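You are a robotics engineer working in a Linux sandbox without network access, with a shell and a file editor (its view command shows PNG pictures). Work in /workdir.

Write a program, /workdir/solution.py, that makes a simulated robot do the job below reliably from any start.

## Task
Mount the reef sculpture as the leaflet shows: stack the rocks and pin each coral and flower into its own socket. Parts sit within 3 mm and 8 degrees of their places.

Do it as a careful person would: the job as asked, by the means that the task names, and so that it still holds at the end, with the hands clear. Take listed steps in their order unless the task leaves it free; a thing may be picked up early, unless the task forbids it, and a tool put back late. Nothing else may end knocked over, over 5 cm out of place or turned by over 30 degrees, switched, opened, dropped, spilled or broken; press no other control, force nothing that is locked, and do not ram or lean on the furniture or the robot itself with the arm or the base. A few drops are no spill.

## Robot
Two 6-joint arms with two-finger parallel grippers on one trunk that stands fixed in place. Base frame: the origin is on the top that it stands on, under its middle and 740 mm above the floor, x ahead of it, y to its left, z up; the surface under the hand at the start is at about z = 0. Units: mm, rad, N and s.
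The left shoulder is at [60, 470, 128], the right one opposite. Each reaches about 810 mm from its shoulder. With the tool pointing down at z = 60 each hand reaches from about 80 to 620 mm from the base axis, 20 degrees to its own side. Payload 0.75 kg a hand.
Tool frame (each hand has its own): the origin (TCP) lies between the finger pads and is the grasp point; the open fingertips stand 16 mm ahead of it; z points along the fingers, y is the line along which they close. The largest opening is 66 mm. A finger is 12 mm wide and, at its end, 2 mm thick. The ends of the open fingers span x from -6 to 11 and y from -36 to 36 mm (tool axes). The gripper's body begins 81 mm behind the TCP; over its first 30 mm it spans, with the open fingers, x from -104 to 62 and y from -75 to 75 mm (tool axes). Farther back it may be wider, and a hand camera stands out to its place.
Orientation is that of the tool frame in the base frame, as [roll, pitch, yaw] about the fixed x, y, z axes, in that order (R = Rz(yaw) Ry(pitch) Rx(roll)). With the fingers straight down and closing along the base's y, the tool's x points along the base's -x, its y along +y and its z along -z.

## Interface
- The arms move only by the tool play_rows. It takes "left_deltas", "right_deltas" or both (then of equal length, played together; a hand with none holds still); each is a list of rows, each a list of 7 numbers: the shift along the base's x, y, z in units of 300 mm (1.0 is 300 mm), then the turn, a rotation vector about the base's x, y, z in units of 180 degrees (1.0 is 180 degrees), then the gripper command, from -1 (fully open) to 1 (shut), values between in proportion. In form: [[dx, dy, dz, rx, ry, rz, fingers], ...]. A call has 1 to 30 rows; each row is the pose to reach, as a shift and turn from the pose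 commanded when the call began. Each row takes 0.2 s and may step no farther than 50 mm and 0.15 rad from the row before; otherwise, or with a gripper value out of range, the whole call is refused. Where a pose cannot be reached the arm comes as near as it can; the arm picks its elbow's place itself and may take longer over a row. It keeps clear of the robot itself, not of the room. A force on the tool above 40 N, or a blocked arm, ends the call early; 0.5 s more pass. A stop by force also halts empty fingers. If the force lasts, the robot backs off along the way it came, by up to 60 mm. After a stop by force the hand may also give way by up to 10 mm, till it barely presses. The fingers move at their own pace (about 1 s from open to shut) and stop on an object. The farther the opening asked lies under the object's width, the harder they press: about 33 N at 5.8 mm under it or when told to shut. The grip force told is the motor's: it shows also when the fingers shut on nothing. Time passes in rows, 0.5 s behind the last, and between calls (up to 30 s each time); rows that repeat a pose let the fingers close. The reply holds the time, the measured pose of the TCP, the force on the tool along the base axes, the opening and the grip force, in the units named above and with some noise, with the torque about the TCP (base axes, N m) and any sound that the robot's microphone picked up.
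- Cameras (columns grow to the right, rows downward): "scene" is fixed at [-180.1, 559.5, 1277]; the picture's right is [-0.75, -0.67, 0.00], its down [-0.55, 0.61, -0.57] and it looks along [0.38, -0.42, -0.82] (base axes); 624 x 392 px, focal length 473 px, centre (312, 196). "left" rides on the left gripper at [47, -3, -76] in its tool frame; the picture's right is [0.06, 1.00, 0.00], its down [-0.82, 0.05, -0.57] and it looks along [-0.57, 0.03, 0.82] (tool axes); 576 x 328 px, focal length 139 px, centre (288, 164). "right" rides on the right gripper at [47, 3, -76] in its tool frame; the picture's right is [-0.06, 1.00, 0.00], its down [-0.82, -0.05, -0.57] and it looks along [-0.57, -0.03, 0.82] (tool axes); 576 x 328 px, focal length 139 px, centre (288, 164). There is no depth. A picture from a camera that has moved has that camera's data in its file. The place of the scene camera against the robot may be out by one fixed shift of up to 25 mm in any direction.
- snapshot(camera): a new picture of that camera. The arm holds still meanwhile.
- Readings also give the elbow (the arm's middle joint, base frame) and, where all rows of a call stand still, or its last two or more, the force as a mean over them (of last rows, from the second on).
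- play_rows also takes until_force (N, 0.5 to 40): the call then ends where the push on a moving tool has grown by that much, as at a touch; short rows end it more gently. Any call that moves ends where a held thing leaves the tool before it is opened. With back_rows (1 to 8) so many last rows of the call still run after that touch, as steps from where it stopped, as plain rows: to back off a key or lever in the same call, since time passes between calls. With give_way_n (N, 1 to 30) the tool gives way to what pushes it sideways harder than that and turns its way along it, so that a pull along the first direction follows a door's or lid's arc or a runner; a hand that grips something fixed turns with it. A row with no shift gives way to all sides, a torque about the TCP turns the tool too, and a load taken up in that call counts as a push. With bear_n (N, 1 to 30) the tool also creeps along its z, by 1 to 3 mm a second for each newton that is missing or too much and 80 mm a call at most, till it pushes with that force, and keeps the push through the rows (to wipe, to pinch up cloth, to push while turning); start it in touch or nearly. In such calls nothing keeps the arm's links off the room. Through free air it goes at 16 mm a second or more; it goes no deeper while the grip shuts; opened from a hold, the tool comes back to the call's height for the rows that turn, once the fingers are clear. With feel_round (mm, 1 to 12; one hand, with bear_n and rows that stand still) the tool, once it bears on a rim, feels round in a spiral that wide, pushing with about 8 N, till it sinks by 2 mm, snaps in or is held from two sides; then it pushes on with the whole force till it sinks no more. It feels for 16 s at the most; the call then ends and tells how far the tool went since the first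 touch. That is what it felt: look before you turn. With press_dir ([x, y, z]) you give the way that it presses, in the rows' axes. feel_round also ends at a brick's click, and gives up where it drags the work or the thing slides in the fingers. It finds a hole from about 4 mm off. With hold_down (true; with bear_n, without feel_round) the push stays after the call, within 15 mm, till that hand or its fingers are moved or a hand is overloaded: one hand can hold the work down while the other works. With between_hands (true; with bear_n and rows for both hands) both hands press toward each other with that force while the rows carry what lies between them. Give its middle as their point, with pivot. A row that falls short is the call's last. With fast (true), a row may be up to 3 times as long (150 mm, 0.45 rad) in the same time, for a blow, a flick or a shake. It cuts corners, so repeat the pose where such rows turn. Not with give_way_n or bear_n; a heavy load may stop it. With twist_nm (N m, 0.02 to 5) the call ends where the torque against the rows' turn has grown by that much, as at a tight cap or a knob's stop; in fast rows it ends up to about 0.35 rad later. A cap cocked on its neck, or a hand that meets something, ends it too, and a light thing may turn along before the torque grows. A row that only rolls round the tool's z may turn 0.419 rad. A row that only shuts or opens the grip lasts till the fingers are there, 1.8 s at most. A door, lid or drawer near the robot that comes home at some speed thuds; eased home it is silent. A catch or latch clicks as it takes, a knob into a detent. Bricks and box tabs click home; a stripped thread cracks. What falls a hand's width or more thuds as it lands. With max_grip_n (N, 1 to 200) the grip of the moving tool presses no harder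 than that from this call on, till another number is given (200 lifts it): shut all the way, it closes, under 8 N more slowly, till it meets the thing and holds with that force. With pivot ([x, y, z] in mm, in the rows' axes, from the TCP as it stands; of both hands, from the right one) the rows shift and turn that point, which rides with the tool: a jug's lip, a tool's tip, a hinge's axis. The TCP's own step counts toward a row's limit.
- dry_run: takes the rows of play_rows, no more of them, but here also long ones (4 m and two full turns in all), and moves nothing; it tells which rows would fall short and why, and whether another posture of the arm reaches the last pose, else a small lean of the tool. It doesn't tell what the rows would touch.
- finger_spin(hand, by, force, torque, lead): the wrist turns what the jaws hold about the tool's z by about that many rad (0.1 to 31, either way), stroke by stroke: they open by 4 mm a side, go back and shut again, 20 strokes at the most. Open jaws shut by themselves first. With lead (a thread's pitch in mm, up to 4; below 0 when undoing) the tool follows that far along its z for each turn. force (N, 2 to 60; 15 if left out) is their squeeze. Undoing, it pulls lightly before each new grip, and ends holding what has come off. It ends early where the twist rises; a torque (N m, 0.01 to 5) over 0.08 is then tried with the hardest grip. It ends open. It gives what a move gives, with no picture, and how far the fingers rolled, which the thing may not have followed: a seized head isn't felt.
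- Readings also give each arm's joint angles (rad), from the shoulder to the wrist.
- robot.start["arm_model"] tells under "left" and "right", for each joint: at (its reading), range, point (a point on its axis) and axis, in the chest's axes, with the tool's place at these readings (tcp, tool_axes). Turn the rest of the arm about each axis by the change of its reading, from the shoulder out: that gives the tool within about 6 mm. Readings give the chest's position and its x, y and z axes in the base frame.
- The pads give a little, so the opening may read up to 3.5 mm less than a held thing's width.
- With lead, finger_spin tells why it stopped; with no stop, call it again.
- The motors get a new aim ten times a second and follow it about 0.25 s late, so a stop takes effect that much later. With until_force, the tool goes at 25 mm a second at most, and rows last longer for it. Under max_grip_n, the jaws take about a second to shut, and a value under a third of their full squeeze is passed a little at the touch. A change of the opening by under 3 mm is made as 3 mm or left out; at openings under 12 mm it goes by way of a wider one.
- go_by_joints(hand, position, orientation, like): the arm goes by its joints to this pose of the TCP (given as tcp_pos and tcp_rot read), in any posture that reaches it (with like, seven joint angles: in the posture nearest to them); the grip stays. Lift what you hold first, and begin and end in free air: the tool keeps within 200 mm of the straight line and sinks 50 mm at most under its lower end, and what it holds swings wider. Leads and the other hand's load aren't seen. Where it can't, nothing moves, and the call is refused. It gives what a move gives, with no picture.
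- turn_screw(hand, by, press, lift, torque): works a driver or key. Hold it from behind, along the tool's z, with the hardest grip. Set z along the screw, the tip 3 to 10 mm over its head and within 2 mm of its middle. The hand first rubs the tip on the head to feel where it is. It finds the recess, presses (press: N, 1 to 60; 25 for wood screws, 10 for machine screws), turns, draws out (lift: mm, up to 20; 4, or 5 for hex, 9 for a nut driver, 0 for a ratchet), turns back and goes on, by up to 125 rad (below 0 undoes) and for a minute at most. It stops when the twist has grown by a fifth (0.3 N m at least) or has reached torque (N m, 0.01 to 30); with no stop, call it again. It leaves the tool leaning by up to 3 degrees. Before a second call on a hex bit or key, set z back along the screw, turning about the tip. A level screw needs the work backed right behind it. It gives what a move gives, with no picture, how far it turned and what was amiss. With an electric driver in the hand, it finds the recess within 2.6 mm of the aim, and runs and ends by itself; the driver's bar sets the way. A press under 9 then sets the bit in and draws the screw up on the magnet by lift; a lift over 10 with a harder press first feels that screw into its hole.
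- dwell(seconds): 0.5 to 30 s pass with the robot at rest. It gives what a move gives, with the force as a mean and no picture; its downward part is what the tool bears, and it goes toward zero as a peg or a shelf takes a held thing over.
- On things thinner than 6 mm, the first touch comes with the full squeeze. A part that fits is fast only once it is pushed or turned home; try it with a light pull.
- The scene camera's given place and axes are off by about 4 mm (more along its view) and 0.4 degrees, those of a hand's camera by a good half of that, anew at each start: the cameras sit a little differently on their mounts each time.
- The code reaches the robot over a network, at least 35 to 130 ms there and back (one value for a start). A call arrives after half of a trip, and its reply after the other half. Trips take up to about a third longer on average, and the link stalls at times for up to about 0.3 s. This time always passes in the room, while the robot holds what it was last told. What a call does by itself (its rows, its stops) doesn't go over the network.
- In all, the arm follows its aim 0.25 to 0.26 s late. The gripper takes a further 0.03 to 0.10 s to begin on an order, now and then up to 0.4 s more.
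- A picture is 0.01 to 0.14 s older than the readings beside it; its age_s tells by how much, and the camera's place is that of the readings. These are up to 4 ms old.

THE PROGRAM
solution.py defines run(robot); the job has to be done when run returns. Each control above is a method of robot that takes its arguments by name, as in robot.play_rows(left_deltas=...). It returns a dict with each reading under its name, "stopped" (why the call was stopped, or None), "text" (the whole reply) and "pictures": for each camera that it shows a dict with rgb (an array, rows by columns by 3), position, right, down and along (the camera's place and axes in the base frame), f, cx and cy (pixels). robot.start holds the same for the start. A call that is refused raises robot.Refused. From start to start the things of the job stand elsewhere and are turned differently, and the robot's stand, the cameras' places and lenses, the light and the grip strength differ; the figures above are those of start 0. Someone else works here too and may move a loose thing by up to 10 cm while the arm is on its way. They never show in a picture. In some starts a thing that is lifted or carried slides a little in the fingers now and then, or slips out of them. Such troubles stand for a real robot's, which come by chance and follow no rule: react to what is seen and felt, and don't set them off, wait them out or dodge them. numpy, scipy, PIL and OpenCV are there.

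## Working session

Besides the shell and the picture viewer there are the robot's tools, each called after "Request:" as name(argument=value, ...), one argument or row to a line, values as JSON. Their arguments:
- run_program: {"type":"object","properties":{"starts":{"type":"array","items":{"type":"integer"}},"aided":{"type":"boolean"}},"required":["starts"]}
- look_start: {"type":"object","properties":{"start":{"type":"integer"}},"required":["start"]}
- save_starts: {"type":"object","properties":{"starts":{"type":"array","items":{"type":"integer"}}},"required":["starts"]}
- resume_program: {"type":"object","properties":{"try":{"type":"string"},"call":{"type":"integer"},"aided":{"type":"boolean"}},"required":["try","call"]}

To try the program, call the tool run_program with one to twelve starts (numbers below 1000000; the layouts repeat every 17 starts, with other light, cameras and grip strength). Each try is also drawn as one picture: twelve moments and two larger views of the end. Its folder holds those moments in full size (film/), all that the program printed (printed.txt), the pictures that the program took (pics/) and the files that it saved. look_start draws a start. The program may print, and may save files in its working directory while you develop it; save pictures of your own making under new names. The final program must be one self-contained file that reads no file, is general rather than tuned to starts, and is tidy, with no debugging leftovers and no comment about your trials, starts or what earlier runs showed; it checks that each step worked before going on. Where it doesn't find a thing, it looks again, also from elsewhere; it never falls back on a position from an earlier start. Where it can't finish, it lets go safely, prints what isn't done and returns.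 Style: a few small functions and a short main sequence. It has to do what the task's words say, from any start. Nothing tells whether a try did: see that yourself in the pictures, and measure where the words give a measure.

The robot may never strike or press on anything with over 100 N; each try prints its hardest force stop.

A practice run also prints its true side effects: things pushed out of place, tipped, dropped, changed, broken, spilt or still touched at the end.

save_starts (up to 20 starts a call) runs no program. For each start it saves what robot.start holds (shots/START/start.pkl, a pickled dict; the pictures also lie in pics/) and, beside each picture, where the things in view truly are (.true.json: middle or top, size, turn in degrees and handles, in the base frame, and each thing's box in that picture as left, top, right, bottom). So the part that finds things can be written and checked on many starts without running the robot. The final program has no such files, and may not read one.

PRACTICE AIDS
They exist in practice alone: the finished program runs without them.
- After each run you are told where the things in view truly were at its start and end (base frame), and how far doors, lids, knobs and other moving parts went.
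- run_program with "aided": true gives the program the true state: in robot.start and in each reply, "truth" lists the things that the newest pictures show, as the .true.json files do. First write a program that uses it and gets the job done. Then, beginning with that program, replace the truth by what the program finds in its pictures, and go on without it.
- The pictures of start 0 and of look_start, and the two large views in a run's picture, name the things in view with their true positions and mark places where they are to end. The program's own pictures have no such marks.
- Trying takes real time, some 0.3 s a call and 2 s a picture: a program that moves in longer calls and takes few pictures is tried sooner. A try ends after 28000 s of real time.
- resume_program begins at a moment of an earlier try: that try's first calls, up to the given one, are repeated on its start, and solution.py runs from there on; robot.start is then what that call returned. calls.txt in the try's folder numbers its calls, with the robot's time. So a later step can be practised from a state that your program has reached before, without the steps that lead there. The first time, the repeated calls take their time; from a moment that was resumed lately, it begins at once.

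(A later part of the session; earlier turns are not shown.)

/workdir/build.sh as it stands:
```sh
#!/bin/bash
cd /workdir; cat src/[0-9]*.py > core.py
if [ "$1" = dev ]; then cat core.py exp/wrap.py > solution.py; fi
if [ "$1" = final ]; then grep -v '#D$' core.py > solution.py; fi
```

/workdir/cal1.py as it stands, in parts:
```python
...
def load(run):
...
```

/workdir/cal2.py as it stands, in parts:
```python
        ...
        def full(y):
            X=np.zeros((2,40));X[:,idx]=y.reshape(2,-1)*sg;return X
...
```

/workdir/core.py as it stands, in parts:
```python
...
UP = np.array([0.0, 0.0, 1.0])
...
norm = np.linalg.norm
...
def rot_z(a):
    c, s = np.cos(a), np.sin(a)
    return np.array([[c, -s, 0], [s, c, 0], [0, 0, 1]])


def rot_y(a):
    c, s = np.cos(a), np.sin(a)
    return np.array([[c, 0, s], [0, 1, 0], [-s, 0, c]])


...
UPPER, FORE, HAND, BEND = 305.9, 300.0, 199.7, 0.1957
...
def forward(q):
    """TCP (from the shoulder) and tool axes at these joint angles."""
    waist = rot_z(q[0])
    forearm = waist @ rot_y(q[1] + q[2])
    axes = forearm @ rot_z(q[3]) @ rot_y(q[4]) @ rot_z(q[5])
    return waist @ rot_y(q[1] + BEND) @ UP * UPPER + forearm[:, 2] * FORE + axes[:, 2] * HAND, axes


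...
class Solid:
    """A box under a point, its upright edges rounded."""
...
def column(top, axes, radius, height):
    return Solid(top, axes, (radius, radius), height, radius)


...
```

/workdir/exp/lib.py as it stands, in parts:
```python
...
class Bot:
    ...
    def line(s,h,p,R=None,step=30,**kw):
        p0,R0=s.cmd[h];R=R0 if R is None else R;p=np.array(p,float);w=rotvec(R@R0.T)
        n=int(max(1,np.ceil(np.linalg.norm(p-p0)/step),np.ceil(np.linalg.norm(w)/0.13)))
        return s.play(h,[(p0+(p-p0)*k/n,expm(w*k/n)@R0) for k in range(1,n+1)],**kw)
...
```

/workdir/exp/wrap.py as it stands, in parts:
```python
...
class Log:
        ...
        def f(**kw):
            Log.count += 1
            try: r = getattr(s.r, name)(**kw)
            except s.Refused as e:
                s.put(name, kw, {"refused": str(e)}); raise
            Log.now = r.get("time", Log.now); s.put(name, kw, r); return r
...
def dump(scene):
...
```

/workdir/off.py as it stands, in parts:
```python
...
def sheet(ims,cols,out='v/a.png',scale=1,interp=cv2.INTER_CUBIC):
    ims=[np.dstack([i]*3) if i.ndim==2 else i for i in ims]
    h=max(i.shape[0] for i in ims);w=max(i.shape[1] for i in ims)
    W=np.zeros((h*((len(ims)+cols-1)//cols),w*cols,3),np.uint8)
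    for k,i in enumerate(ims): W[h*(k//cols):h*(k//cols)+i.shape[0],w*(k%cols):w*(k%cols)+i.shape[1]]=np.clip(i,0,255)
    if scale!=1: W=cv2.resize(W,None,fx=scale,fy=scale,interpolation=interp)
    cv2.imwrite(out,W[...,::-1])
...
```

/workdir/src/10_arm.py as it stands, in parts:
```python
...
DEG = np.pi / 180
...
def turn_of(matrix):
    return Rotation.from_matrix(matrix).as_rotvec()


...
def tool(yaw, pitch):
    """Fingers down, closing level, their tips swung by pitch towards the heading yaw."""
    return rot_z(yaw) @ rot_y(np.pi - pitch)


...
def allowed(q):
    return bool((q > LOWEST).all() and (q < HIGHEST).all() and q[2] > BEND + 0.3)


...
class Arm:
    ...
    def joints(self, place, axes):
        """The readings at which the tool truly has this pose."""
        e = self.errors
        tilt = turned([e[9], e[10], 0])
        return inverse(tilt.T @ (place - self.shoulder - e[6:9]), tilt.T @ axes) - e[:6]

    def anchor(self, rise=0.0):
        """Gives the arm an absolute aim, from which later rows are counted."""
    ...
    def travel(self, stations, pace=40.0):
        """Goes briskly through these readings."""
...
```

```bash
cd /workdir && export OMP_NUM_THREADS=1 OPENBLAS_NUM_THREADS=1 && ./build.sh dev && cat > t5.py <<'E'
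from off import *
import re,collections
O=pickle.load(open('runs/012_start3/probe.pkl','rb'))
print(collections.Counter(re.sub(r'[\d.]+','N',re.search(r'\((.*?);',t).group(1)) if '(' in t and ';' in t else t[:40] for q,t,g in O))
sh=np.array([60,470,128.])
hit=[];free=[]
for qs,t,g in O:
    if 'every row' in t: free+=[(q,g) for q in qs[10::2]+[qs[-1]]]
    elif "robot's body" in t:
        k=int(re.search(r'short: row (\d+)',t).group(1))-1
        if k>10: hit.append((qs[k],g));free+=[(q,g) for q in qs[10:k]]
print(len(hit),len(free))
pickle.dump((hit,free),open('v/body.pkl','wb'))
for q,g in hit[:70:2]:
    p,a=forward(q);f=lambda v:(p+a@np.array(v,float));c=lambda v:(round(norm(f(v)[:2])),round(f(v)[2]+128))
    print((p+sh).round(),g,'tcp',c([0,0,0]),'d405',c([-85,0,-116]),'rail',c([0,75,-84]),c([0,-75,-84]),'wrist',c([0,0,-200]),'cam',c([52,0,-82]),q.round(1))
E
python3 t5.py
```

```text
Counter({'every row is in reach': 393, "row N: the arm would meet the robot's body": 214, 'row N: joint N at its end (N is at the shoulder)': 93})
155 6481
[109.  71.  40.] 0.0 tcp (402, 40) d405 (420, 181) rail (401, 98) (498, 98) wrist (513, 178) cam (473, 59) [-1.7  0.7  1.3  0.4  1.8 -2.6]
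[118. 331.  15.] -1.0 tcp (150, 15) d405 (233, 114) rail (220, 98) (121, 98) wrist (176, 212) cam (129, 105) [-1.3 -0.3  2.7  0.1  0.9  0.6]
[173. 362.  78.] -1.0 tcp (156, 78) d405 (198, 207) rail (217, 161) (90, 161) wrist (139, 275) cam (131, 150) [-0.6 -0.6  2.7 -0.2  1.1  1.3]
[245. 476.  98.] -1.0 tcp (185, 98) d405 (136, 104) rail (218, 151) (85, 150) wrist (137, 222) cam (164, 190) [-0.9 -0.5  2.8  0.9  1.3  0.9]
[169. 608.  54.] -1.0 tcp (176, 54) d405 (201, 71) rail (249, 111) (100, 112) wrist (204, 190) cam (173, 148) [ 0.1 -0.1  2.6  0.7  1.2  0.6]
[-65. 336.  74.] 0.0 tcp (183, 74) d405 (203, 213) rail (176, 128) (281, 127) wrist (291, 201) cam (245, 86) [-2.8  0.1  2.3  0.4  1.5 -2.8]
[ 35.  18. 135.] 0.0 tcp (453, 135) d405 (427, 255) rail (387, 219) (524, 219) wrist (456, 335) cam (478, 215) [-1.6  0.4  1.4  0.   1.4 -2. ]
[214. 540.  28.] -1.0 tcp (169, 28) d405 (169, 171) rail (108, 98) (249, 98) wrist (205, 195) cam (194, 68) [-0.1 -0.1  2.6  0.5  1.1 -2.5]
[119. 595.  87.] 0.0 tcp (138, 87) d405 (133, 223) rail (217, 167) (85, 167) wrist (164, 279) cam (173, 151) [ 1.5 -0.5  2.6 -0.2  1.3  2.3]
[229. 441.  30.] -1.0 tcp (171, 30) d405 (205, 110) rail (247, 109) (98, 109) wrist (181, 218) cam (173, 124) [-0.5 -0.3  2.7  0.4  0.9  1. ]
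[173. 323.  24.] -1.0 tcp (186, 24) d405 (148, 101) rail (110, 102) (237, 102) wrist (153, 210) cam (197, 119) [-0.5 -0.4  2.8 -0.6  0.7 -1.4]
[ 42. -52. 105.] 0.0 tcp (522, 105) d405 (472, 130) rail (429, 165) (567, 165) wrist (472, 249) cam (514, 200) [-1.3  0.5  1.5 -0.8  1.1 -1.5]
[174. 560. 100.] 0.0 tcp (145, 100) d405 (160, 241) rail (63, 177) (210, 177) wrist (136, 283) cam (136, 154) [ 0.1 -0.7  2.6  0.4  1.3 -1.9]
[103. 329.  57.] -1.0 tcp (148, 57) d405 (220, 65) rail (237, 110) (112, 111) wrist (229, 184) cam (155, 149) [-2.  -0.   2.5  0.5  1.4  0.4]
[160. -46.  83.] 0.0 tcp (525, 83) d405 (525, 224) rail (452, 140) (601, 140) wrist (539, 219) cam (530, 100) [-1.7  0.8  1.1  0.8  1.5 -1.9]
[246. 574.  49.] 0.0 tcp (213, 49) d405 (179, 59) rail (116, 103) (258, 103) wrist (181, 179) cam (198, 142) [ 1.3 -0.1  2.7 -1.   1.1 -0.6]
[ 52. 153. 165.] 0.0 tcp (317, 165) d405 (436, 211) rail (400, 233) (327, 234) wrist (416, 329) cam (320, 262) [-1.7  0.2  1.6  0.3  1.9  0.4]
[137. 360.  47.] 0.0 tcp (134, 47) d405 (254, 98) rail (218, 117) (152, 117) wrist (230, 215) cam (134, 144) [-1.2 -0.1  2.5  0.2  1.3  0.3]
[ 17. 326.  80.] -1.0 tcp (150, 80) d405 (174, 216) rail (144, 128) (249, 128) wrist (263, 194) cam (209, 84) [-2.5  0.   2.4  0.4  1.6 -2.8]
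[134. 595.  90.] -1.0 tcp (145, 90) d405 (191, 152) rail (78, 164) (223, 164) wrist (171, 266) cam (146, 186) [ 1.6 -0.5  2.6 -0.4  1.3 -0.9]
[248. 432.  58.] 0.0 tcp (192, 58) d405 (170, 200) rail (208, 116) (102, 116) wrist (110, 195) cam (126, 76) [ 0.7 -0.5  2.9 -1.1  1.   2.2]
[108. 323.  58.] -1.0 tcp (155, 58) d405 (168, 193) rail (116, 105) (244, 104) wrist (238, 168) cam (190, 60) [-2.   0.1  2.5  0.6  1.4 -2.8]
[241. 521.  33.] -1.0 tcp (188, 33) d405 (190, 162) rail (265, 72) (120, 72) wrist (238, 126) cam (198, 25) [ 1.1  0.2  2.5 -0.8  1.3  2.8]
[215. 508.  56.] -1.0 tcp (159, 56) d405 (224, 162) rail (230, 140) (109, 140) wrist (171, 255) cam (142, 143) [ 0.1 -0.4  2.6  0.1  1.   0.9]
[ 16. 305.  47.] -1.0 tcp (171, 47) d405 (206, 170) rail (99, 131) (242, 131) wrist (167, 246) cam (164, 124) [-1.9 -0.4  2.6  0.1  0.9 -1.4]
[ -3. -83. 147.] 0.0 tcp (557, 147) d405 (581, 285) rail (604, 226) (480, 226) wrist (518, 334) cam (515, 206) [-1.6  0.6  1.  -0.3  1.4  1.1]
[148. 673.  33.] 0.0 tcp (222, 33) d405 (153, 30) rail (245, 81) (120, 81) wrist (152, 147) cam (196, 122) [ 0.3 -0.   2.8  1.3  1.   0.4]
[95. 22. 55.] 0.0 tcp (450, 55) d405 (455, 195) rail (373, 133) (523, 133) wrist (448, 240) cam (448, 111) [-1.7  0.4  1.6  0.4  1.2 -1.8]
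[171. 424.  97.] -1.0 tcp (120, 97) d405 (152, 172) rail (43, 175) (192, 175) wrist (128, 282) cam (125, 193) [ 0.2 -0.7  2.7 -0.4  1.4 -1.1]
[ 54. 314.  56.] -1.0 tcp (156, 56) d405 (156, 195) rail (235, 108) (93, 108) wrist (208, 179) cam (173, 66) [-0.8 -0.   2.6 -0.6  1.3  2.7]
[ 85. 118. 138.] 0.0 tcp (353, 138) d405 (436, 140) rail (451, 189) (329, 189) wrist (447, 259) cam (370, 229) [-1.8  0.4  1.6  0.6  1.8  0.7]
[ 87. 298.  62.] -1.0 tcp (174, 62) d405 (105, 113) rail (97, 133) (202, 132) wrist (109, 229) cam (173, 159) [-0.8 -0.7  2.8 -0.7  0.9 -1.4]
[143. 351.  87.] -1.0 tcp (145, 87) d405 (128, 221) rail (222, 168) (107, 168) wrist (177, 280) cam (191, 152) [-0.7 -0.5  2.5 -0.2  1.3  2.4]
[ 91. 348. 130.] 0.0 tcp (126, 130) d405 (99, 167) rail (40, 195) (166, 195) wrist (93, 286) cam (118, 226) [-0.1 -0.9  2.7 -0.6  1.6 -1.1]
[233. 529.  34.] -1.0 tcp (182, 34) d405 (220, 168) rail (116, 115) (234, 115) wrist (153, 227) cam (146, 100) [ 0.1 -0.4  2.7  0.3  0.8 -1.4]
```

```bash
cd /workdir && export OMP_NUM_THREADS=1 OPENBLAS_NUM_THREADS=1 && cat > t5.py <<'E'
from off import *
from scipy.optimize import minimize
hit,free=pickle.load(open('v/body.pkl','rb'));sh=np.array([60,470,128.])
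free=[f for f in free if norm(forward(f[0])[0][:2])<290 or norm((forward(f[0])[0]+sh)[:2])<260]
def PA(l):
    x=[forward(q) for q,g in l];return np.array([p+sh for p,a in x]),np.array([a for p,a in x])
H,F=PA(hit),PA(free)
def gap(X,w,parts=False):
    # hand: spheres; body: column at shoulder + box at origin
    c=np.array([[0,0,w[0]],[0,0,w[1]],[w[2],0,w[3]],[0,w[4],w[5]],[0,-w[4],w[5]]]);r=w[6:11].copy();r[4]=r[3]
    P=X[0][:,None]+np.einsum('nij,kj->nki',X[1],c)
    a=column(np.array([60,470,w[11]]),np.eye(3),75,500).gap(P)-r
    b=Solid(np.array([w[12],0,w[13]]),np.eye(3),(w[14],w[15]),900,30).gap(P)-r
    return (a,b) if parts else np.minimum(a.min(1),b.min(1))
def loss(w): return 8*np.logaddexp(0,(gap(H,w)+3)/3).sum()+np.logaddexp(0,-gap(F,w)/3).sum()
w=np.array([-30,-90,-85,-116,50,-85,50,70,50,50,50,200,0,300,70,70.])
r=minimize(loss,w,method='L-BFGS-B',options=dict(eps=0.05));w=r.x;print(w.round(),r.fun)
print('hit',np.percentile(gap(H,w),[5,25,50,75,90,95,100]));print('free',len(F[0]),np.percentile(gap(F,w),[0,0.5,1,2,5,10]))
a,b=gap(H,w,True);print(np.bincount(np.c_[a,b].argmin(1)))
for k in np.argsort(-gap(H,w))[:12]: print(H[0][k].round(),H[1][k][:,2],hit[k][0].round(1),a[k].min().round(),b[k].min().round())
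E
python3 t5.py
```

```text
[ -15. -182.  -97. -100.   18.  -52.   79.  107.   65.   93.   50.   71.  -27.  157.   10.   -7.] 1818.6820785510224
hit [-27.31 -16.7   -9.88  -3.77   2.14   9.03  29.43]
free 5582 [-44.56 -17.99 -13.52  -8.39  -0.42   7.54]
[23  2  5 51 41  4  9  3  4 13]
[-65. 336.  74.] [ 0.75 -0.18 -0.64] [-2.8  0.1  2.3  0.4  1.5 -2.8] 29.0 255.0
[-112.  347.   42.] [-0.07  0.05 -1.  ] [-2.4 -0.3  2.5 -0.1  0.9 -1.7] 27.0 226.0
[112.  64. 217.] [ 0.52  0.31 -0.79] [-1.7  0.4  1.2  0.5  1.9  1. ] 288.0 21.0
[259. 570.  17.] [ 0.16  0.71 -0.68] [-0.2 -0.   2.8  1.2  0.9  0.5] 13.0 414.0
[-114.  338.   46.] [-0.78  0.18 -0.6 ] [-1.7 -0.1  2.8 -1.1  1.1 -0.5] 11.0 213.0
[215. 387. 135.] [ 0.51 -0.7  -0.5 ] [ 0.8 -0.9  2.9 -1.   1.5  2.1] 11.0 377.0
[246. 574.  49.] [ 0.68 -0.35 -0.65] [ 1.3 -0.1  2.7 -1.   1.1 -0.6] 10.0 538.0
[139. 327. 136.] [-0.07 -0.83 -0.55] [ 0.2 -0.8  2.8 -0.9  1.6  2.2] 10.0 311.0
[ 63. -30.  77.] [-0.51 -0.48 -0.72] [-1.3  0.4  1.8 -1.   0.8  1.7] 267.0 9.0
[124. 567. 137.] [-0.32  0.59 -0.74] [-0.2 -0.7  2.6  0.6  1.7 -2.3] 7.0 423.0
[ 17. 272.  20.] [ 0.49 -0.39 -0.78] [-2.4 -0.1  2.7  0.9  0.9 -2.5] 5.0 193.0
[ 91. 348. 130.] [-0.31 -0.55 -0.78] [-0.1 -0.9  2.7 -0.6  1.6 -1.1] 4.0 309.0
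```

```bash
cd /workdir && export OMP_NUM_THREADS=1 OPENBLAS_NUM_THREADS=1 && cat > t5.py <<'E'
from off import *
import matplotlib;matplotlib.use('Agg');import matplotlib.pyplot as plt
hit,free=pickle.load(open('v/body.pkl','rb'));sh=np.array([60,470,128.])
def PA(l):
    x=[forward(q) for q,g in l];return np.array([p+sh for p,a in x]),np.array([a for p,a in x])
H,F=PA(hit),PA(free)
fig,ax=plt.subplots(2,3,figsize=(18,11));ax=ax.ravel()
for a,z in zip(ax,(0,-60,-120)):
    for X,c,s in ((F,'g',2),(H,'r',12)):
        P=X[0]+X[1][:,:,2]*z;a.scatter(norm((P-sh)[:,:2],axis=1),P[:,2],c=c,s=s)
    a.set_xlim(50,300);a.set_title(str(z))
for a,z in zip(ax[3:],(0,-60,-120)):
    for X,c,s in ((F,'g',2),(H,'r',12)):
        P=X[0]+X[1][:,:,2]*z;a.scatter(P[:,0],P[:,1],c=c,s=s)
    a.set_aspect(1)
plt.tight_layout();plt.savefig('v/a.png',dpi=80)
E
python3 t5.py; grep -o 'middle \[[^]]*\]' v/truth.txt | head -0; head -c 600 v/truth.txt
```

```text
== start 0 16
   middle rock            [445.0, 250.0, 46.0] [156.0, 124.0, 51.0] -84.0 0 [20.0, 71.0] 
   peak rock              [245.0, 185.0, 39.0] [54.0, 54.0, 37.0] -90.0 0 [20.0, 57.0] 
   pinned branch coral    [325.0, 260.0, 27.0] [34.0, 34.0, 41.0] -43.0 0 [7.0, 48.0] 
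   pinned branch coral    [427.0, 451.0, 20.0] [34.0, 34.0, 41.0] -103.0 180 [0.0, 41.0] 
   pinned branch coral    [661.0, -406.0, 20.0] [34.0, 34.0, 41.0] 110.0 0 [0.0, 41.0] 
   pinned dahlia          [316.0, 485.0, 16.0] [34.0, 34.0, 38.0] 0.0 90 [-4.0, 37.0] 
   pinned dahlia          [584.0, -311.0, 19.0] [34.0, 3Traceback (most recent call last):
  File "/workdir/t5.py", line 2, in <module>
    import matplotlib;matplotlib.use('Agg');import matplotlib.pyplot as plt
    ^^^^^^^^^^^^^^^^^
ModuleNotFoundError: No module named 'matplotlib'
```

View /workdir/v/a.png

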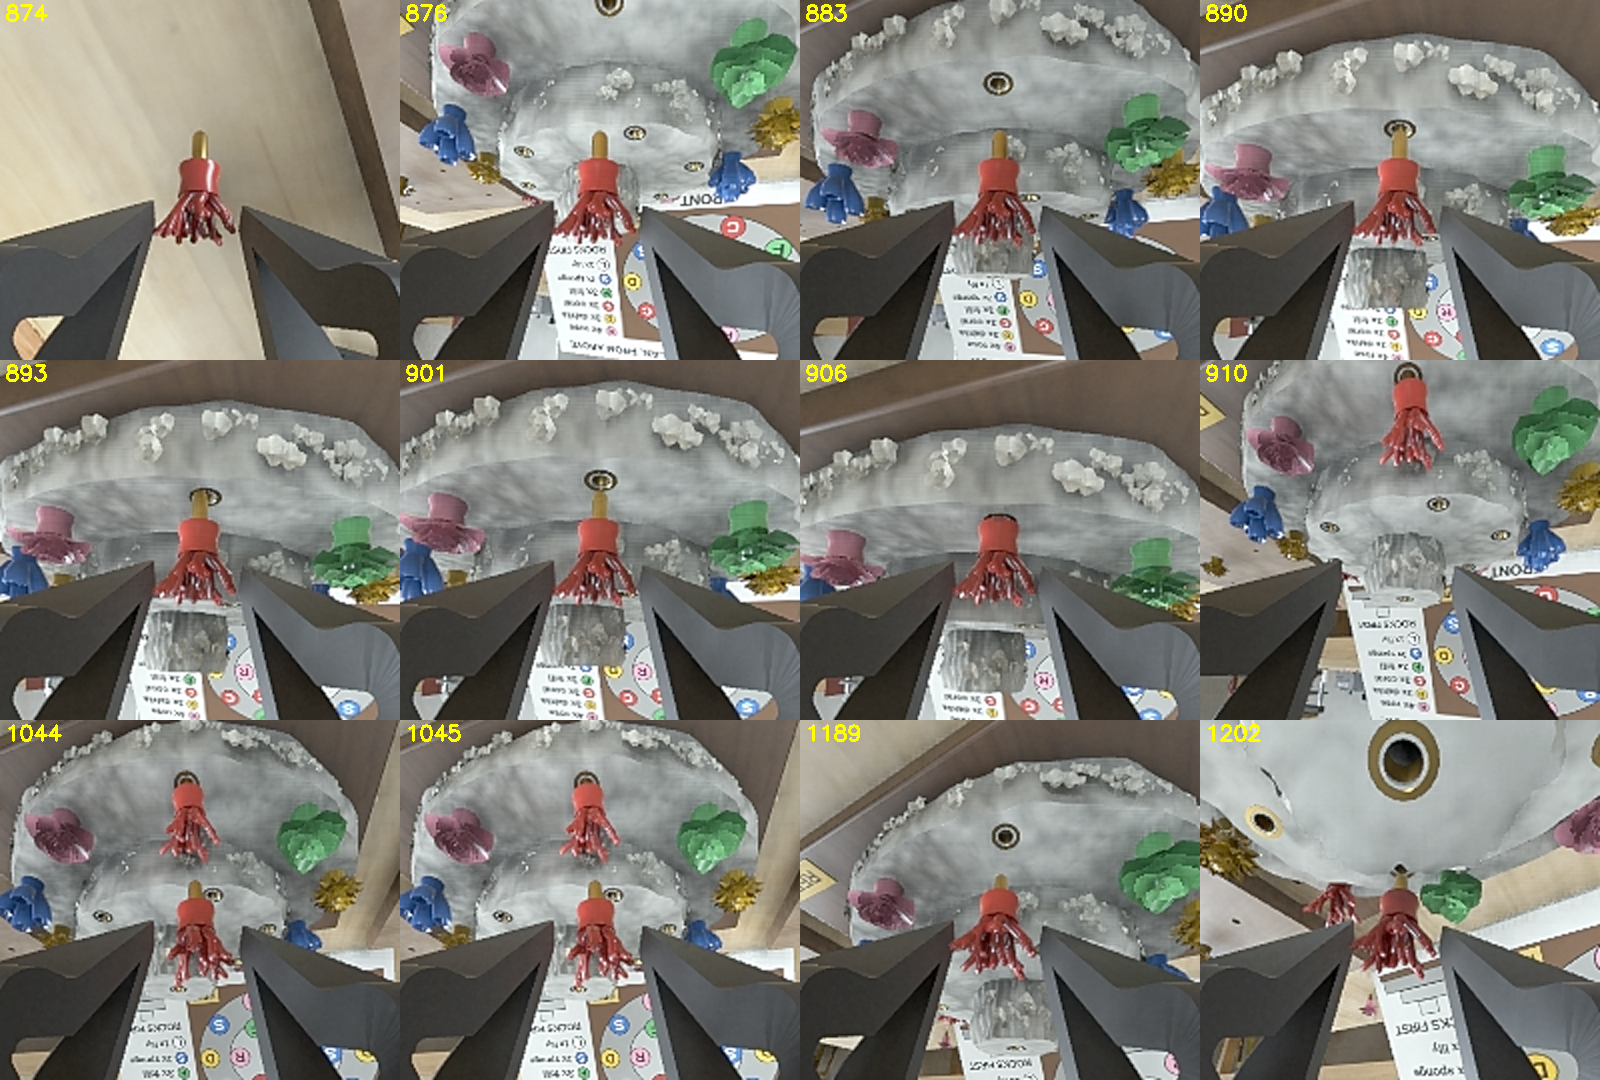

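```bash
cd /workdir && export OMP_NUM_THREADS=1 OPENBLAS_NUM_THREADS=1 && cat > t5.py <<'E'
from off import *
hit,free=pickle.load(open('v/body.pkl','rb'));sh=np.array([60,470,128.])
def PA(l):
    x=[forward(q) for q,g in l];return np.array([p+sh for p,a in x]),np.array([a for p,a in x])
H,F=PA(hit),PA(free);ims=[]
for mode in (0,1):
  for z in (0,-60,-120):
    im=np.full((400 if mode==0 else 400,480,3),255,np.uint8)
    for X,c,s in ((F,(0,160,0),1),(H,(255,0,0),3)):
        P=X[0]+X[1][:,:,2]*z
        if mode==0: U=np.c_[(norm((P-sh)[:,:2],axis=1)-50)*2,400-P[:,2]*1.2]
        else: U=np.c_[(720-P[:,1])*0.55,(450-P[:,0])*0.55]
        for u in U: cv2.circle(im,tuple(u.astype(int).tolist()),s,c,-1)
    if mode==0:
        for r in range(50,300,50): cv2.putText(im,str(r),((r-50)*2,12),0,0.4,(0,0,0));cv2.line(im,((r-50)*2,0),((r-50)*2,400),(150,150,150))
    ims.append(im)
sheet(ims,3)
E
python3 t5.py
```

```text
(no output)
```

View /workdir/v/a.png

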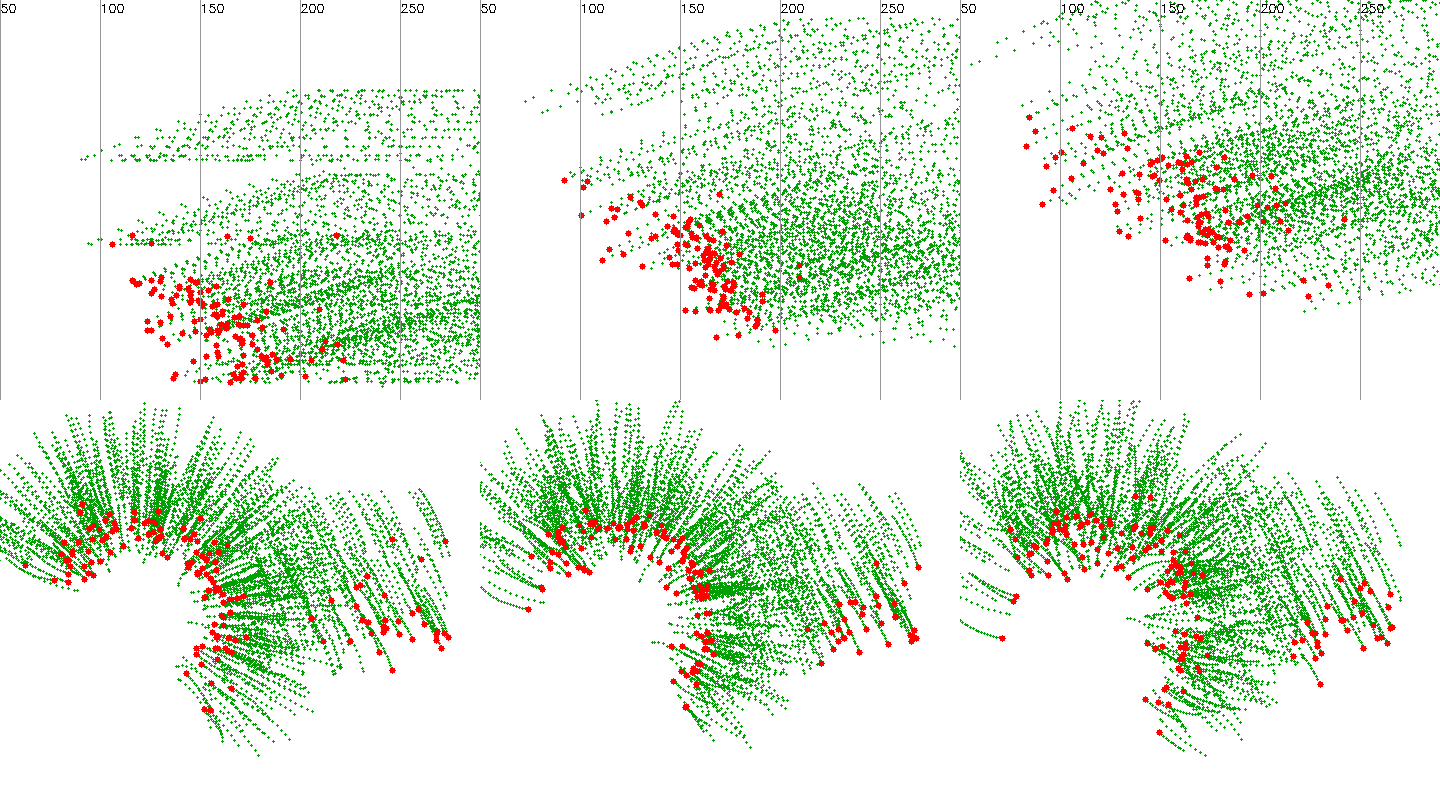

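```bash
cd /workdir && export OMP_NUM_THREADS=1 OPENBLAS_NUM_THREADS=1 && cat > t5.py <<'E'
from off import *
from scipy.optimize import minimize
hit,free=pickle.load(open('v/body.pkl','rb'));sh=np.array([60,470,128.])
def PA(l):
    x=[forward(q) for q,g in l];return np.array([p+sh for p,a in x]),np.array([a for p,a in x])
near=lambda f:norm(forward(f[0])[0][:2])<290
H,F=PA([h for h in hit if near(h)]),PA([f for f in free if near(f)])
def gap(X,w):
    P=X[0]+X[1]@[w[0],0,w[1]];return np.hypot(norm((P-sh)[:,:2],axis=1),np.maximum(P[:,2]-w[2],0))-w[3]
def loss(w): return 2*np.log(0.02+1/(1+np.exp(gap(H,w)/2))).sum()*-1+np.logaddexp(0,-gap(F,w)/2).sum()
w=minimize(loss,[0,-60,50,180.],method='Nelder-Mead').x;print(w)
print('hit',np.percentile(gap(H,w),[5,25,50,75,85,90,95,100]));print('free',len(F[0]),np.percentile(gap(F,w),[0,0.5,1,2,5,10]))
hs=[h for h in hit if near(h)]
for k in np.argsort(-gap(H,w))[:12]: print(H[0][k].round(),H[1][k][:,2],hs[k][0].round(1),gap(H,w)[k].round())
print()
def pts(q):
    p,a=forward(q);el=rot_z(q[0])@rot_y(q[1]+BEND)@UP*UPPER
    return p+sh,p+sh-60*a[:,2],p+sh-HAND*a[:,2],el+sh
for q,g in hit:
    if not near((q,g)): print(*[x.round() for x in pts(q)],q[0].round(2))
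G=np.array([pts(q) for q,g in free if not near((q,g))]);print([np.percentile(norm(G[:,i,:2],axis=1),[0,1,5]) for i in range(4)],np.percentile([q[0] for q,g in free if not near((q,g))],[0,1,5]))
E
python3 t5.py
```

```text
[ -6.21 -45.36  15.85 183.09]
hit [-17.42  -5.63   2.12   7.27   9.44  14.39  19.83  44.57]
free 4319 [-27.64  -8.72  -3.84   2.13  10.24  20.15]
[-75. 299. 137.] [-0.61 -0.55 -0.56] [-1.8 -1.   2.9 -1.   0.7 -1.9] 45.0
[-112.  347.   42.] [-0.07  0.05 -1.  ] [-2.4 -0.3  2.5 -0.1  0.9 -1.7] 37.0
[-65. 336.  74.] [ 0.75 -0.18 -0.64] [-2.8  0.1  2.3  0.4  1.5 -2.8] 37.0
[215. 387. 135.] [ 0.51 -0.7  -0.5 ] [ 0.8 -0.9  2.9 -1.   1.5  2.1] 22.0
[235. 355.  75.] [ 0.24 -0.6  -0.77] [ 0.  -0.6  2.8 -0.9  0.9 -1.3] 21.0
[259. 570.  17.] [ 0.16  0.71 -0.68] [-0.2 -0.   2.8  1.2  0.9  0.5] 20.0
[139. 327. 136.] [-0.07 -0.83 -0.55] [ 0.2 -0.8  2.8 -0.9  1.6  2.2] 20.0
[246. 574.  49.] [ 0.68 -0.35 -0.65] [ 1.3 -0.1  2.7 -1.   1.1 -0.6] 19.0
[-114.  338.   46.] [-0.78  0.18 -0.6 ] [-1.7 -0.1  2.8 -1.1  1.1 -0.5] 19.0
[ 27. 334.  95.] [ 0.53  0.38 -0.76] [-2.1 -0.1  2.4  0.2  1.6 -2.9] 15.0
[ 17. 272.  20.] [ 0.49 -0.39 -0.78] [-2.4 -0.1  2.7  0.9  0.9 -2.5] 15.0
[185. 307.  33.] [ 0.75  0.06 -0.66] [-1.7 -0.1  2.7  1.   1.  -2.6] 15.0

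[109.  71.  40.] [81. 38. 81.] [ 17. -41. 177.] [ 40. 226. 312.] -1.65
[ 35.  18. 135.] [ 33.  17. 195.] [ 27.  15. 335.] [ 48. 309. 388.] -1.64
[ 42. -52. 105.] [ 79. -34. 148.] [165.   9. 249.] [104. 280. 364.] -1.35
[160. -46.  83.] [117. -52. 123.] [ 15. -67. 219.] [ 39. 220. 302.] -1.65
[11. 82. 94.] [ -4.  78. 152.] [-40.  68. 287.] [ 27. 337. 401.] -1.81
[ 52. 153. 165.] [ 32. 125. 214.] [-14.  61. 329.] [ 37. 346. 407.] -1.75
[130.  51.  68.] [78. 65. 95.] [-42.  99. 158.] [ 12. 297. 376.] -1.84
[ -3. -83. 147.] [ 15. -73. 203.] [ 58. -48. 334.] [ 59. 251. 342.] -1.58
[49. 60. 73.] [ 50.  58. 133.] [ 53.  53. 273.] [ 57. 326. 398.] -1.59
[95. 22. 55.] [ 72.  22. 111.] [ 18.  24. 240.] [ 43. 290. 375.] -1.66
[ 25.  44. 167.] [ 17.  57. 225.] [ -0.  88. 360.] [ 46. 378. 419.] -1.73
[ 85. 118. 138.] [ 43.  94. 174.] [-53.  38. 259.] [ 16. 303. 380.] -1.83
[ 25. -89.  90.] [ 21. -63. 144.] [ 12.  -5. 271.] [ 41. 278. 366.] -1.67
[ 70. -40.  84.] [ 55. -36. 142.] [ 19. -25. 277.] [ 43. 264. 354.] -1.65
[ 14. -74. 133.] [ 10. -65. 192.] [  2. -45. 330.] [ 36. 253. 342.] -1.68
[ 63. -30.  77.] [ 93.  -1. 120.] [164.  66. 220.] [101. 309. 385.] -1.32
[193. -89.  19.] [145. -76.  51.] [ 31. -46. 127.] [ 45. 208. 286.] -1.63
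[ 29. -75. 120.] [ 57. -36. 156.] [121.  56. 241.] [ 83. 313. 390.] -1.43
[45. 51. 82.] [ 27.  81. 131.] [-14. 151. 245.] [ 41. 387. 422.] -1.8
[ 38.  23. 159.] [ 10.  69. 186.] [-54. 176. 249.] [ 34. 402. 425.] -1.94
[ 24. -74. 119.] [ 30. -70. 179.] [ 45. -61. 317.] [ 53. 239. 328.] -1.6
[ 47.  -4. 128.] [ 61.  24. 179.] [ 93.  90. 298.] [ 69. 365. 415.] -1.48
[ 27.  23. 170.] [ 26.  48. 224.] [ 26. 108. 351.] [ 53. 397. 425.] -1.66
[196.   7.  88.] [152.  -1. 129.] [ 50. -19. 222.] [ 56. 255. 345.] -1.59
[ 14. -30. 191.] [  6. -22. 250.] [-12.  -3. 388.] [ 33. 293. 376.] -1.72
[112.  64. 217.] [ 81.  46. 265.] [  8.   2. 375.] [ 41. 300. 381.] -1.68
[ -9.  30. 139.] [ 18.  59. 184.] [ 83. 126. 289.] [ 65. 393. 424.] -1.5
[24. -7. 78.] [ 43. -10. 135.] [ 87. -15. 267.] [ 71. 270. 359.] -1.51
[ 49.  19. 107.] [ 76.  -4. 156.] [138. -57. 269.] [ 95. 235. 321.] -1.42
[ 11. 131. 117.] [-28.  98. 147.] [-120.   21.  218.] [-20. 272. 347.] -1.95
[75. 72. 93.] [ 32.  67. 135.] [-67.  56. 232.] [ 10. 305. 381.] -1.87
[ 19. -96.  60.] [ 19. -71. 115.] [ 19. -13. 242.] [ 43. 264. 354.] -1.65
[-43.   6. 167.] [ -9.  31. 211.] [ 69.  88. 311.] [ 62. 369. 417.] -1.55
[array([21.95, 39.47, 76.13]), array([22.83, 55.97, 77.79]), array([ 2.41, 35.64, 64.52]), array([202.98, 240.62, 279.56])] [-2.63 -2.23 -1.84]
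```

View /workdir/runs/011_start7/film.png

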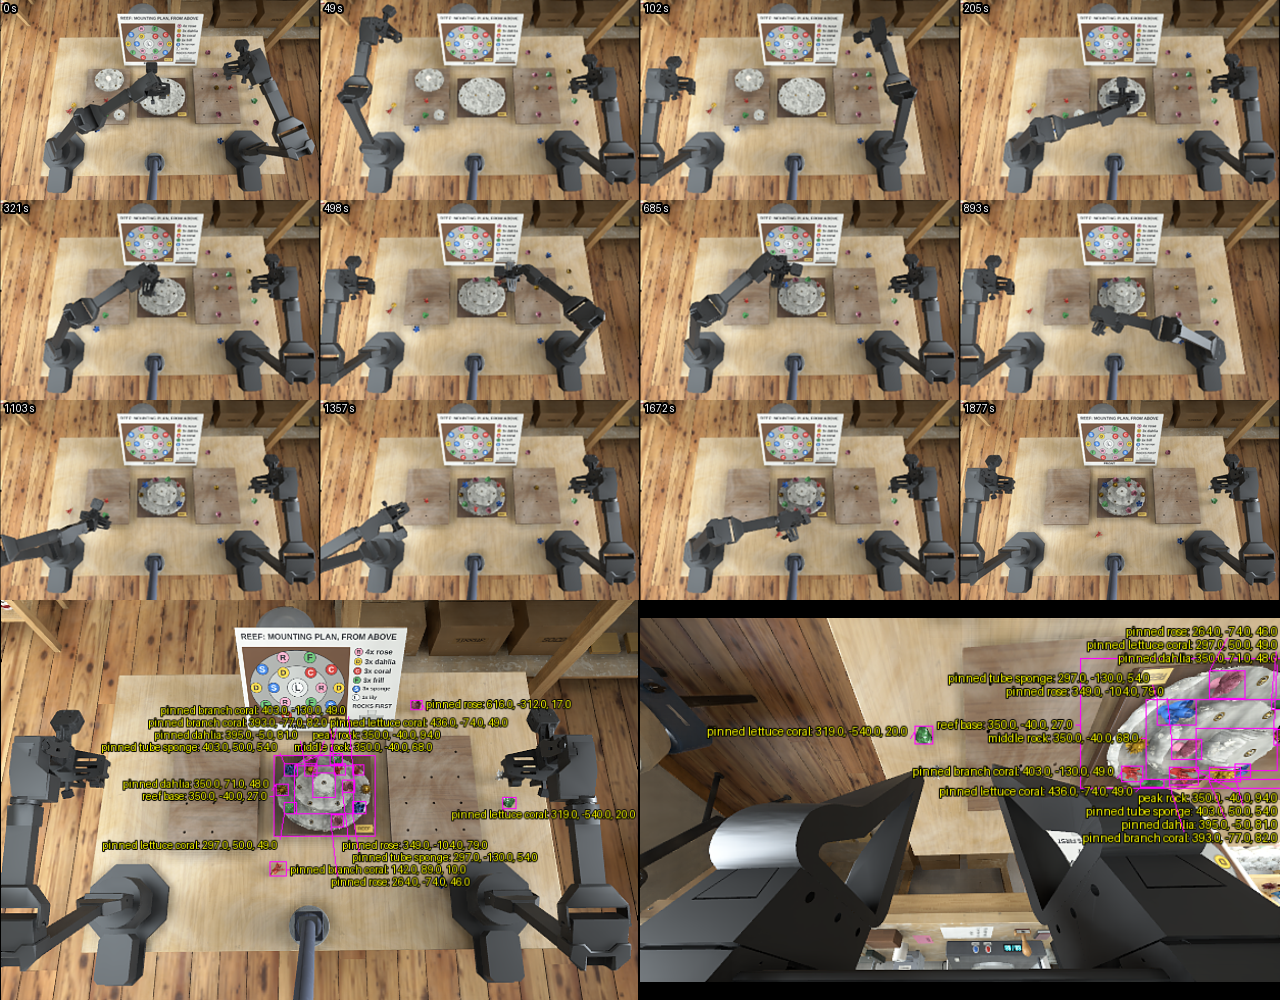

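```bash
cd /workdir && cat > exp/e8.py <<'E'
import pickle
def run(robot):
    arm=Arm(robot,"left");arm.anchor();out=[]
    for (r,a,z) in ((134,-1.33,31),(134,-0.72,44),(134,-0.72,12),(155,-1.0,31)):
        p=arm.shoulder*[1,1,0]+[r*np.cos(a),r*np.sin(a),z]
        arm.travel([arm.joints(p+[100*np.cos(a),100*np.sin(a),200],tool(a,0))])
        for pitch in (-60,-45,-30,0,20,35,50,60,70):
            for yaw in range(0,360,20):
                ax=tool(a+yaw*DEG,pitch*DEG);t=p-ax@[1,0,7];q=arm.joints(t,ax);hi=arm.joints(t+150*UP,ax)
                if not allowed(q) or ax[:2,2]@[np.cos(a),np.sin(a)]>0.1: out.append((r,a,z,pitch,yaw,q,'no'));continue
                qs=list(np.linspace(arm.aim,hi,16)[1:])+[arm.joints(t+h*UP,ax) for h in (120,100,80,70,60,50,40,30,25,20,15,10,5,0,-5)]
                place,axes=forward(arm.aim)
                rows=[np.r_[(b-place)/300,turn_of(m@axes.T)/np.pi,-0.39].tolist() for b,m in map(forward,qs)]
                try: t=robot.dry_run(left_deltas=rows)["text"]
                except robot.Refused as e: t=str(e)
                out.append((r,a,z,pitch,yaw,qs,t))
    pickle.dump(out,open("probe.pkl","wb"))
E
cat src/10_arm.py src/20_view.py exp/e8.py > solution.py
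```

```text
(no output)
```

Request:
run_program(
  starts=[3],
  aided=true,
)

```text
start 3: the program ran to its end; ended at 47 s after 285 calls; force stops 0; side effects: none; picture: runs/013_start3/film.png
truly, at the start (base frame, mm): reef base middle [350.0, 60.0, 27.0], turned -90.0 degrees; middle rock middle [445.0, 350.0, 46.0], turned -84.0 degrees; peak rock middle [245.0, 285.0, 39.0], turned -90.0 degrees; pinned rose middle [70.0, -265.0, 17.0], turned 145.0 degrees; pinned tube sponge middle [245.0, 435.0, 32.0], turned 51.0 degrees; pinned dahlia middle [395.0, -240.0, 26.0], turned 114.0 degrees; pinned branch coral middle [372.0, 493.0, 20.0], turned -8.0 degrees; pinned lettuce coral middle [490.0, -373.0, 20.0], turned -129.0 degrees; pinned rose middle [529.0, -194.0, 17.0], turned 97.0 degrees; pinned tube sponge middle [395.0, -165.0, 32.0], turned 67.0 degrees; pinned dahlia middle [325.0, 285.0, 26.0], turned 4.0 degrees; pinned lettuce coral middle [245.0, 360.0, 27.0], turned 98.0 degrees; pinned branch coral middle [478.0, -443.0, 20.0], turned 107.0 degrees; pinned lettuce coral middle [320.0, -315.0, 27.0], turned 20.0 degrees; pinned rose middle [189.0, -247.0, 17.0], turned -55.0 degrees; pinned branch coral middle [302.0, 587.0, 20.0], turned -41.0 degrees
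truly, at the end (base frame, mm): reef base middle [350.0, 60.0, 27.0], turned -90.0 degrees; middle rock middle [445.0, 350.0, 46.0], turned -84.0 degrees; peak rock middle [245.0, 285.0, 39.0], turned -90.0 degrees; pinned rose middle [70.0, -265.0, 17.0], turned 145.0 degrees; pinned tube sponge middle [245.0, 435.0, 32.0], turned 51.0 degrees; pinned dahlia middle [395.0, -240.0, 26.0], turned 114.0 degrees; pinned branch coral middle [372.0, 493.0, 20.0], turned -8.0 degrees; pinned lettuce coral middle [490.0, -373.0, 20.0], turned -129.0 degrees; pinned rose middle [529.0, -194.0, 17.0], turned 97.0 degrees; pinned tube sponge middle [395.0, -165.0, 32.0], turned 67.0 degrees; pinned dahlia middle [325.0, 285.0, 26.0], turned 4.0 degrees; pinned lettuce coral middle [245.0, 360.0, 27.0], turned 98.0 degrees; pinned branch coral middle [478.0, -443.0, 20.0], turned 107.0 degrees; pinned lettuce coral middle [320.0, -315.0, 27.0], turned 20.0 degrees; pinned rose middle [189.0, -247.0, 17.0], turned -55.0 degrees; pinned branch coral middle [302.0, 587.0, 20.0], turned -41.0 degrees
```

```bash
cd /workdir && export OMP_NUM_THREADS=1 OPENBLAS_NUM_THREADS=1 && ./build.sh dev && cat > t6.py <<'E'
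from off import *
import re
O=pickle.load(open('runs/013_start3/probe.pkl','rb'));Hs=(120,100,80,70,60,50,40,30,25,20,15,10,5,0,-5)
for i in range(0,len(O),18):
    o=[]
    for r,a,z,pitch,yaw,qs,t in O[i:i+18]:
        if t=='no': o.append('.')
        elif 'every row' in t: o.append('OK')
        else:
            k=int(re.search(r'short: row (\d+)',t).group(1))-16
            o.append((str(Hs[k]) if k>=0 else 'hi')+('' if 'body' in t else 'j'))
    print(r,a,z,'%4d'%pitch,''.join('%5s'%x for x in o))
E
python3 t6.py
```

```text
134 -1.33 31  -60    OK   OK   50   50   60    .    .    .    .    .    .    .    .    .   60   60   50   OK
134 -1.33 31  -45    OK   OK   50   60   60    .    .    .    .    .    .    .    .    .   60   60   50   OK
134 -1.33 31  -30    OK   OK   50   60   60   60    .    .    .    .    .    .    .   60   60   60   60   OK
134 -1.33 31    0    OK   30   50   60   60   60   60   50   30    .   30   50   60   60   60   60   60   30
134 -1.33 31   20     .    .    .    .   60   60   60   50    .    .    .   40   60   60   60    .    .    .
134 -1.33 31   35     .    .    .    .   60   60   60   60    .    .    .   50   60   60   60    .    .    .
134 -1.33 31   50     .    .    .    .    .   60   60    .    .    .    .    .   60   60    .    .    .    .
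134 -1.33 31   60     .    .    .    .    .   60   60    .    .    .    .    .   60   60    .    .    .    .
134 -1.33 31   70     .    .    .    .    .    .    .    .    .    .    .    .    .    .    .    .    .    .
134 -0.72 44  -60    OK   30   40   40   40    .    .    .    .    .    .    .    .    .   40   40   40   OK
134 -0.72 44  -45    OK   30   40   40   40    .    .    .    .    .    .    .    .    .   40   40   40   OK
134 -0.72 44  -30    OK   40   40   40   40   40    .    .    .    .    .    .    .   40   40   40   40   OK
134 -0.72 44    0    OK   30   40   40   40   40   40   40   10    .   25   40   40   40   40   40   40   10
134 -0.72 44   20     .    .    .    .   40   40   40   40    .    .    .   40   40   40   40    .    .    .
134 -0.72 44   35     .    .    .    .   50   50   50   40    .    .    .   50   50   50   50    .    .    .
134 -0.72 44   50     .    .    .    .    .   50   50    .    .    .    .    .   50   50    .    .    .    .
134 -0.72 44   60     .    .    .    .    .   40   50    .    .    .    .    .   50   40    .    .    .    .
134 -0.72 44   70     .    .    .    .    .    .    .    .    .    .    .    .    .    .    .    .    .    .
134 -0.72 12  -60    OK   70   70   70   70    .    .    .    .    .    .    .    .    .   70   70   70   OK
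134 -0.72 12  -45    OK   70   70   70   70    .    .    .    .    .    .    .    .    .   70   70   70   OK
134 -0.72 12  -30    OK   70   70   70   70   70    .    .    .    .    .    .    .   70   70   70   70   OK
134 -0.72 12    0    10   60   70   70   70   70   70   80   40    .   50   80   70   70   70   70   70   40
134 -0.72 12   20     .    .    .    .   80   80   80   70    .    .    .   80   80   80   80    .    .    .
134 -0.72 12   35     .    .    .    .   80   80   80   70    .    .    .   80   80   80   80    .    .    .
134 -0.72 12   50     .    .    .    .    .   80   80    .    .    .    .    .   80   80    .    .    .    .
134 -0.72 12   60     .    .    .    .    .    .    .    .    .    .    .    .    .    .    .    .    .    .
134 -0.72 12   70     .    .    .    .    .    .    .    .    .    .    .    .    .    .    .    .    .    .
155 -1.0 31  -60    OK   OK   OK   OK   50    .    .    .    .    .    .    .    .    .   OK   OK   OK   OK
155 -1.0 31  -45    OK   OK   OK   OK   40    .    .    .    .    .    .    .    .    .   OK   OK   OK   OK
155 -1.0 31  -30    OK   OK   OK   25   40   40    .    .    .    .    .    .    .   40   30   OK   OK   OK
155 -1.0 31    0    OK   OK   25   40   40   40   30   -5   OK    .   OK   25   40   40   40   30   -5   OK
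155 -1.0 31   20     .    .    .    .   40   30   OK   OK    .    .    .   OK   30   40   40    .    .    .
155 -1.0 31   35     .    .    .    .   40   25   OK   OK    .    .    .   OK   20   40   50    .    .    .
155 -1.0 31   50     .    .    .    .    .   OK   OK   OK    .    .    .   OK   OK   40    .    .    .    .
155 -1.0 31   60     .    .    .    .    .   OK   OK    .    .    .    .    .   OK   50    .    .    .    .
155 -1.0 31   70     .    .    .    .    .   OK    .    .    .    .    .    .    .   50    .    .    .    .
```

```bash
cd /workdir && export OMP_NUM_THREADS=1 OPENBLAS_NUM_THREADS=1 && cat > t5.py <<'E'
from off import *
import re
from scipy.optimize import minimize
hit,free=pickle.load(open('v/body.pkl','rb'));sh=np.array([60,470,128.])
for r,a,z,pitch,yaw,qs,t in pickle.load(open('runs/013_start3/probe.pkl','rb')):
    if 'every row' in t: free+=[(q,0) for q in qs[16:]]
    elif 'body' in t:
        k=int(re.search(r'short: row (\d+)',t).group(1))-1
        if k>16: hit+=[(qs[k],0)];free+=[(q,0) for q in qs[16:k]]
def PA(l):
    x=[forward(q) for q,g in l];return np.array([p+sh for p,a in x]),np.array([a for p,a in x])
near=lambda f:norm(forward(f[0])[0][:2])<260 and f[0][0]>-1.9
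hs=[h for h in hit if near(h)];H,F=PA(hs),PA([f for f in free if near(f)])
def gap(X,w):
    g=[]
    for y in (-w[4],0,w[4]):
        P=X[0]+X[1]@[w[0],y,w[1]];g.append(np.hypot(norm((P-sh)[:,:2],axis=1),np.maximum(P[:,2]-w[2],0))-w[3])
    if len(w)>5:
        P=X[0]+X[1]@[w[5],0,w[6]];g.append(np.hypot(norm((P-sh)[:,:2],axis=1),np.maximum(P[:,2]-w[2],0))-w[7])
    return np.min(g,0)
def loss(w): return 2*np.log(0.02+1/(1+np.exp(gap(H,w)/2))).sum()*-1+np.logaddexp(0,-gap(F,w)/2).sum()
for w0 in ([0,-60,30,150.,40],[0,-60,30,150.,40,-60,-110,140],[0,-60,30,150.,40,0,0,120]):
    w=w0
    for i in range(3): r=minimize(loss,w,method='Powell');w=r.x
    print(w,r.fun)
    print('hit',len(hs),np.percentile(gap(H,w),[5,25,50,75,85,90,95,100]));print('free',len(F[0]),np.percentile(gap(F,w),[0,0.5,1,2,5,10]))
    for k in np.argsort(-gap(H,w))[:6]: print(H[0][k].round(),H[1][k][:,2],hs[k][0].round(1),gap(H,w)[k].round())
E
python3 t5.py
```

```text
[ -0.23  -4.58  34.99 134.54  25.8 ] 1161.0529577657553
hit 305 [-10.84  -5.62  -0.     5.81  10.62  16.11  28.51 101.45]
free 4781 [-13.16  -5.6   -2.91  -1.07   2.23   5.85]
[-75. 299. 137.] [-0.61 -0.55 -0.56] [-1.8 -1.   2.9 -1.   0.7 -1.9] 101.0
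[148. 673.  33.] [-0.28  0.77 -0.57] [ 0.3 -0.   2.8  1.3  1.   0.4] 67.0
[259. 570.  17.] [ 0.16  0.71 -0.68] [-0.2 -0.   2.8  1.2  0.9  0.5] 67.0
[235. 355.  75.] [ 0.24 -0.6  -0.77] [ 0.  -0.6  2.8 -0.9  0.9 -1.3] 63.0
[-114.  338.   46.] [-0.78  0.18 -0.6 ] [-1.7 -0.1  2.8 -1.1  1.1 -0.5] 63.0
[215. 387. 135.] [ 0.51 -0.7  -0.5 ] [ 0.8 -0.9  2.9 -1.   1.5  2.1] 57.0
[   0.07   -3.54   34.97  133.69   26.18  -18.82 -123.5   185.66] 1090.470809282121
hit 305 [-11.15  -6.03  -0.71   4.35   7.6   10.7   13.03  27.17]
free 4781 [-12.94  -5.86  -3.28  -1.3    1.87   5.56]
[233. 529.  34.] [ 0.1   0.24 -0.97] [ 0.1 -0.4  2.7  0.3  0.8 -1.4] 27.0
[241. 521.  33.] [ 0.37 -0.81 -0.46] [ 1.1  0.2  2.5 -0.8  1.3  2.8] 27.0
[222. 551.  61.] [-0.04  0.52 -0.85] [-0.1 -0.4  2.7  0.6  1.1 -2.2] 25.0
[139. 327. 136.] [-0.07 -0.83 -0.55] [ 0.2 -0.8  2.8 -0.9  1.6  2.2] 25.0
[190. 331.  21.] [-0.15 -0.35 -0.92] [-0.4 -0.3  2.7 -0.6  0.8  2. ] 24.0
[216. 558.  66.] [-0.12  0.72 -0.68] [-0.3 -0.2  2.7  0.8  1.2 -2.5] 23.0
[ -0.17  -5.13  35.32 134.62  25.94  28.22  62.17  67.76] 1157.853431131845
hit 305 [-10.94  -5.68  -0.09   5.5   10.4   15.79  28.2  100.99]
free 4781 [-13.26  -5.71  -2.99  -1.17   2.42   5.7 ]
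[-75. 299. 137.] [-0.61 -0.55 -0.56] [-1.8 -1.   2.9 -1.   0.7 -1.9] 101.0
[148. 673.  33.] [-0.28  0.77 -0.57] [ 0.3 -0.   2.8  1.3  1.   0.4] 67.0
[259. 570.  17.] [ 0.16  0.71 -0.68] [-0.2 -0.   2.8  1.2  0.9  0.5] 66.0
[235. 355.  75.] [ 0.24 -0.6  -0.77] [ 0.  -0.6  2.8 -0.9  0.9 -1.3] 63.0
[-114.  338.   46.] [-0.78  0.18 -0.6 ] [-1.7 -0.1  2.8 -1.1  1.1 -0.5] 62.0
[215. 387. 135.] [ 0.51 -0.7  -0.5 ] [ 0.8 -0.9  2.9 -1.   1.5  2.1] 56.0
```

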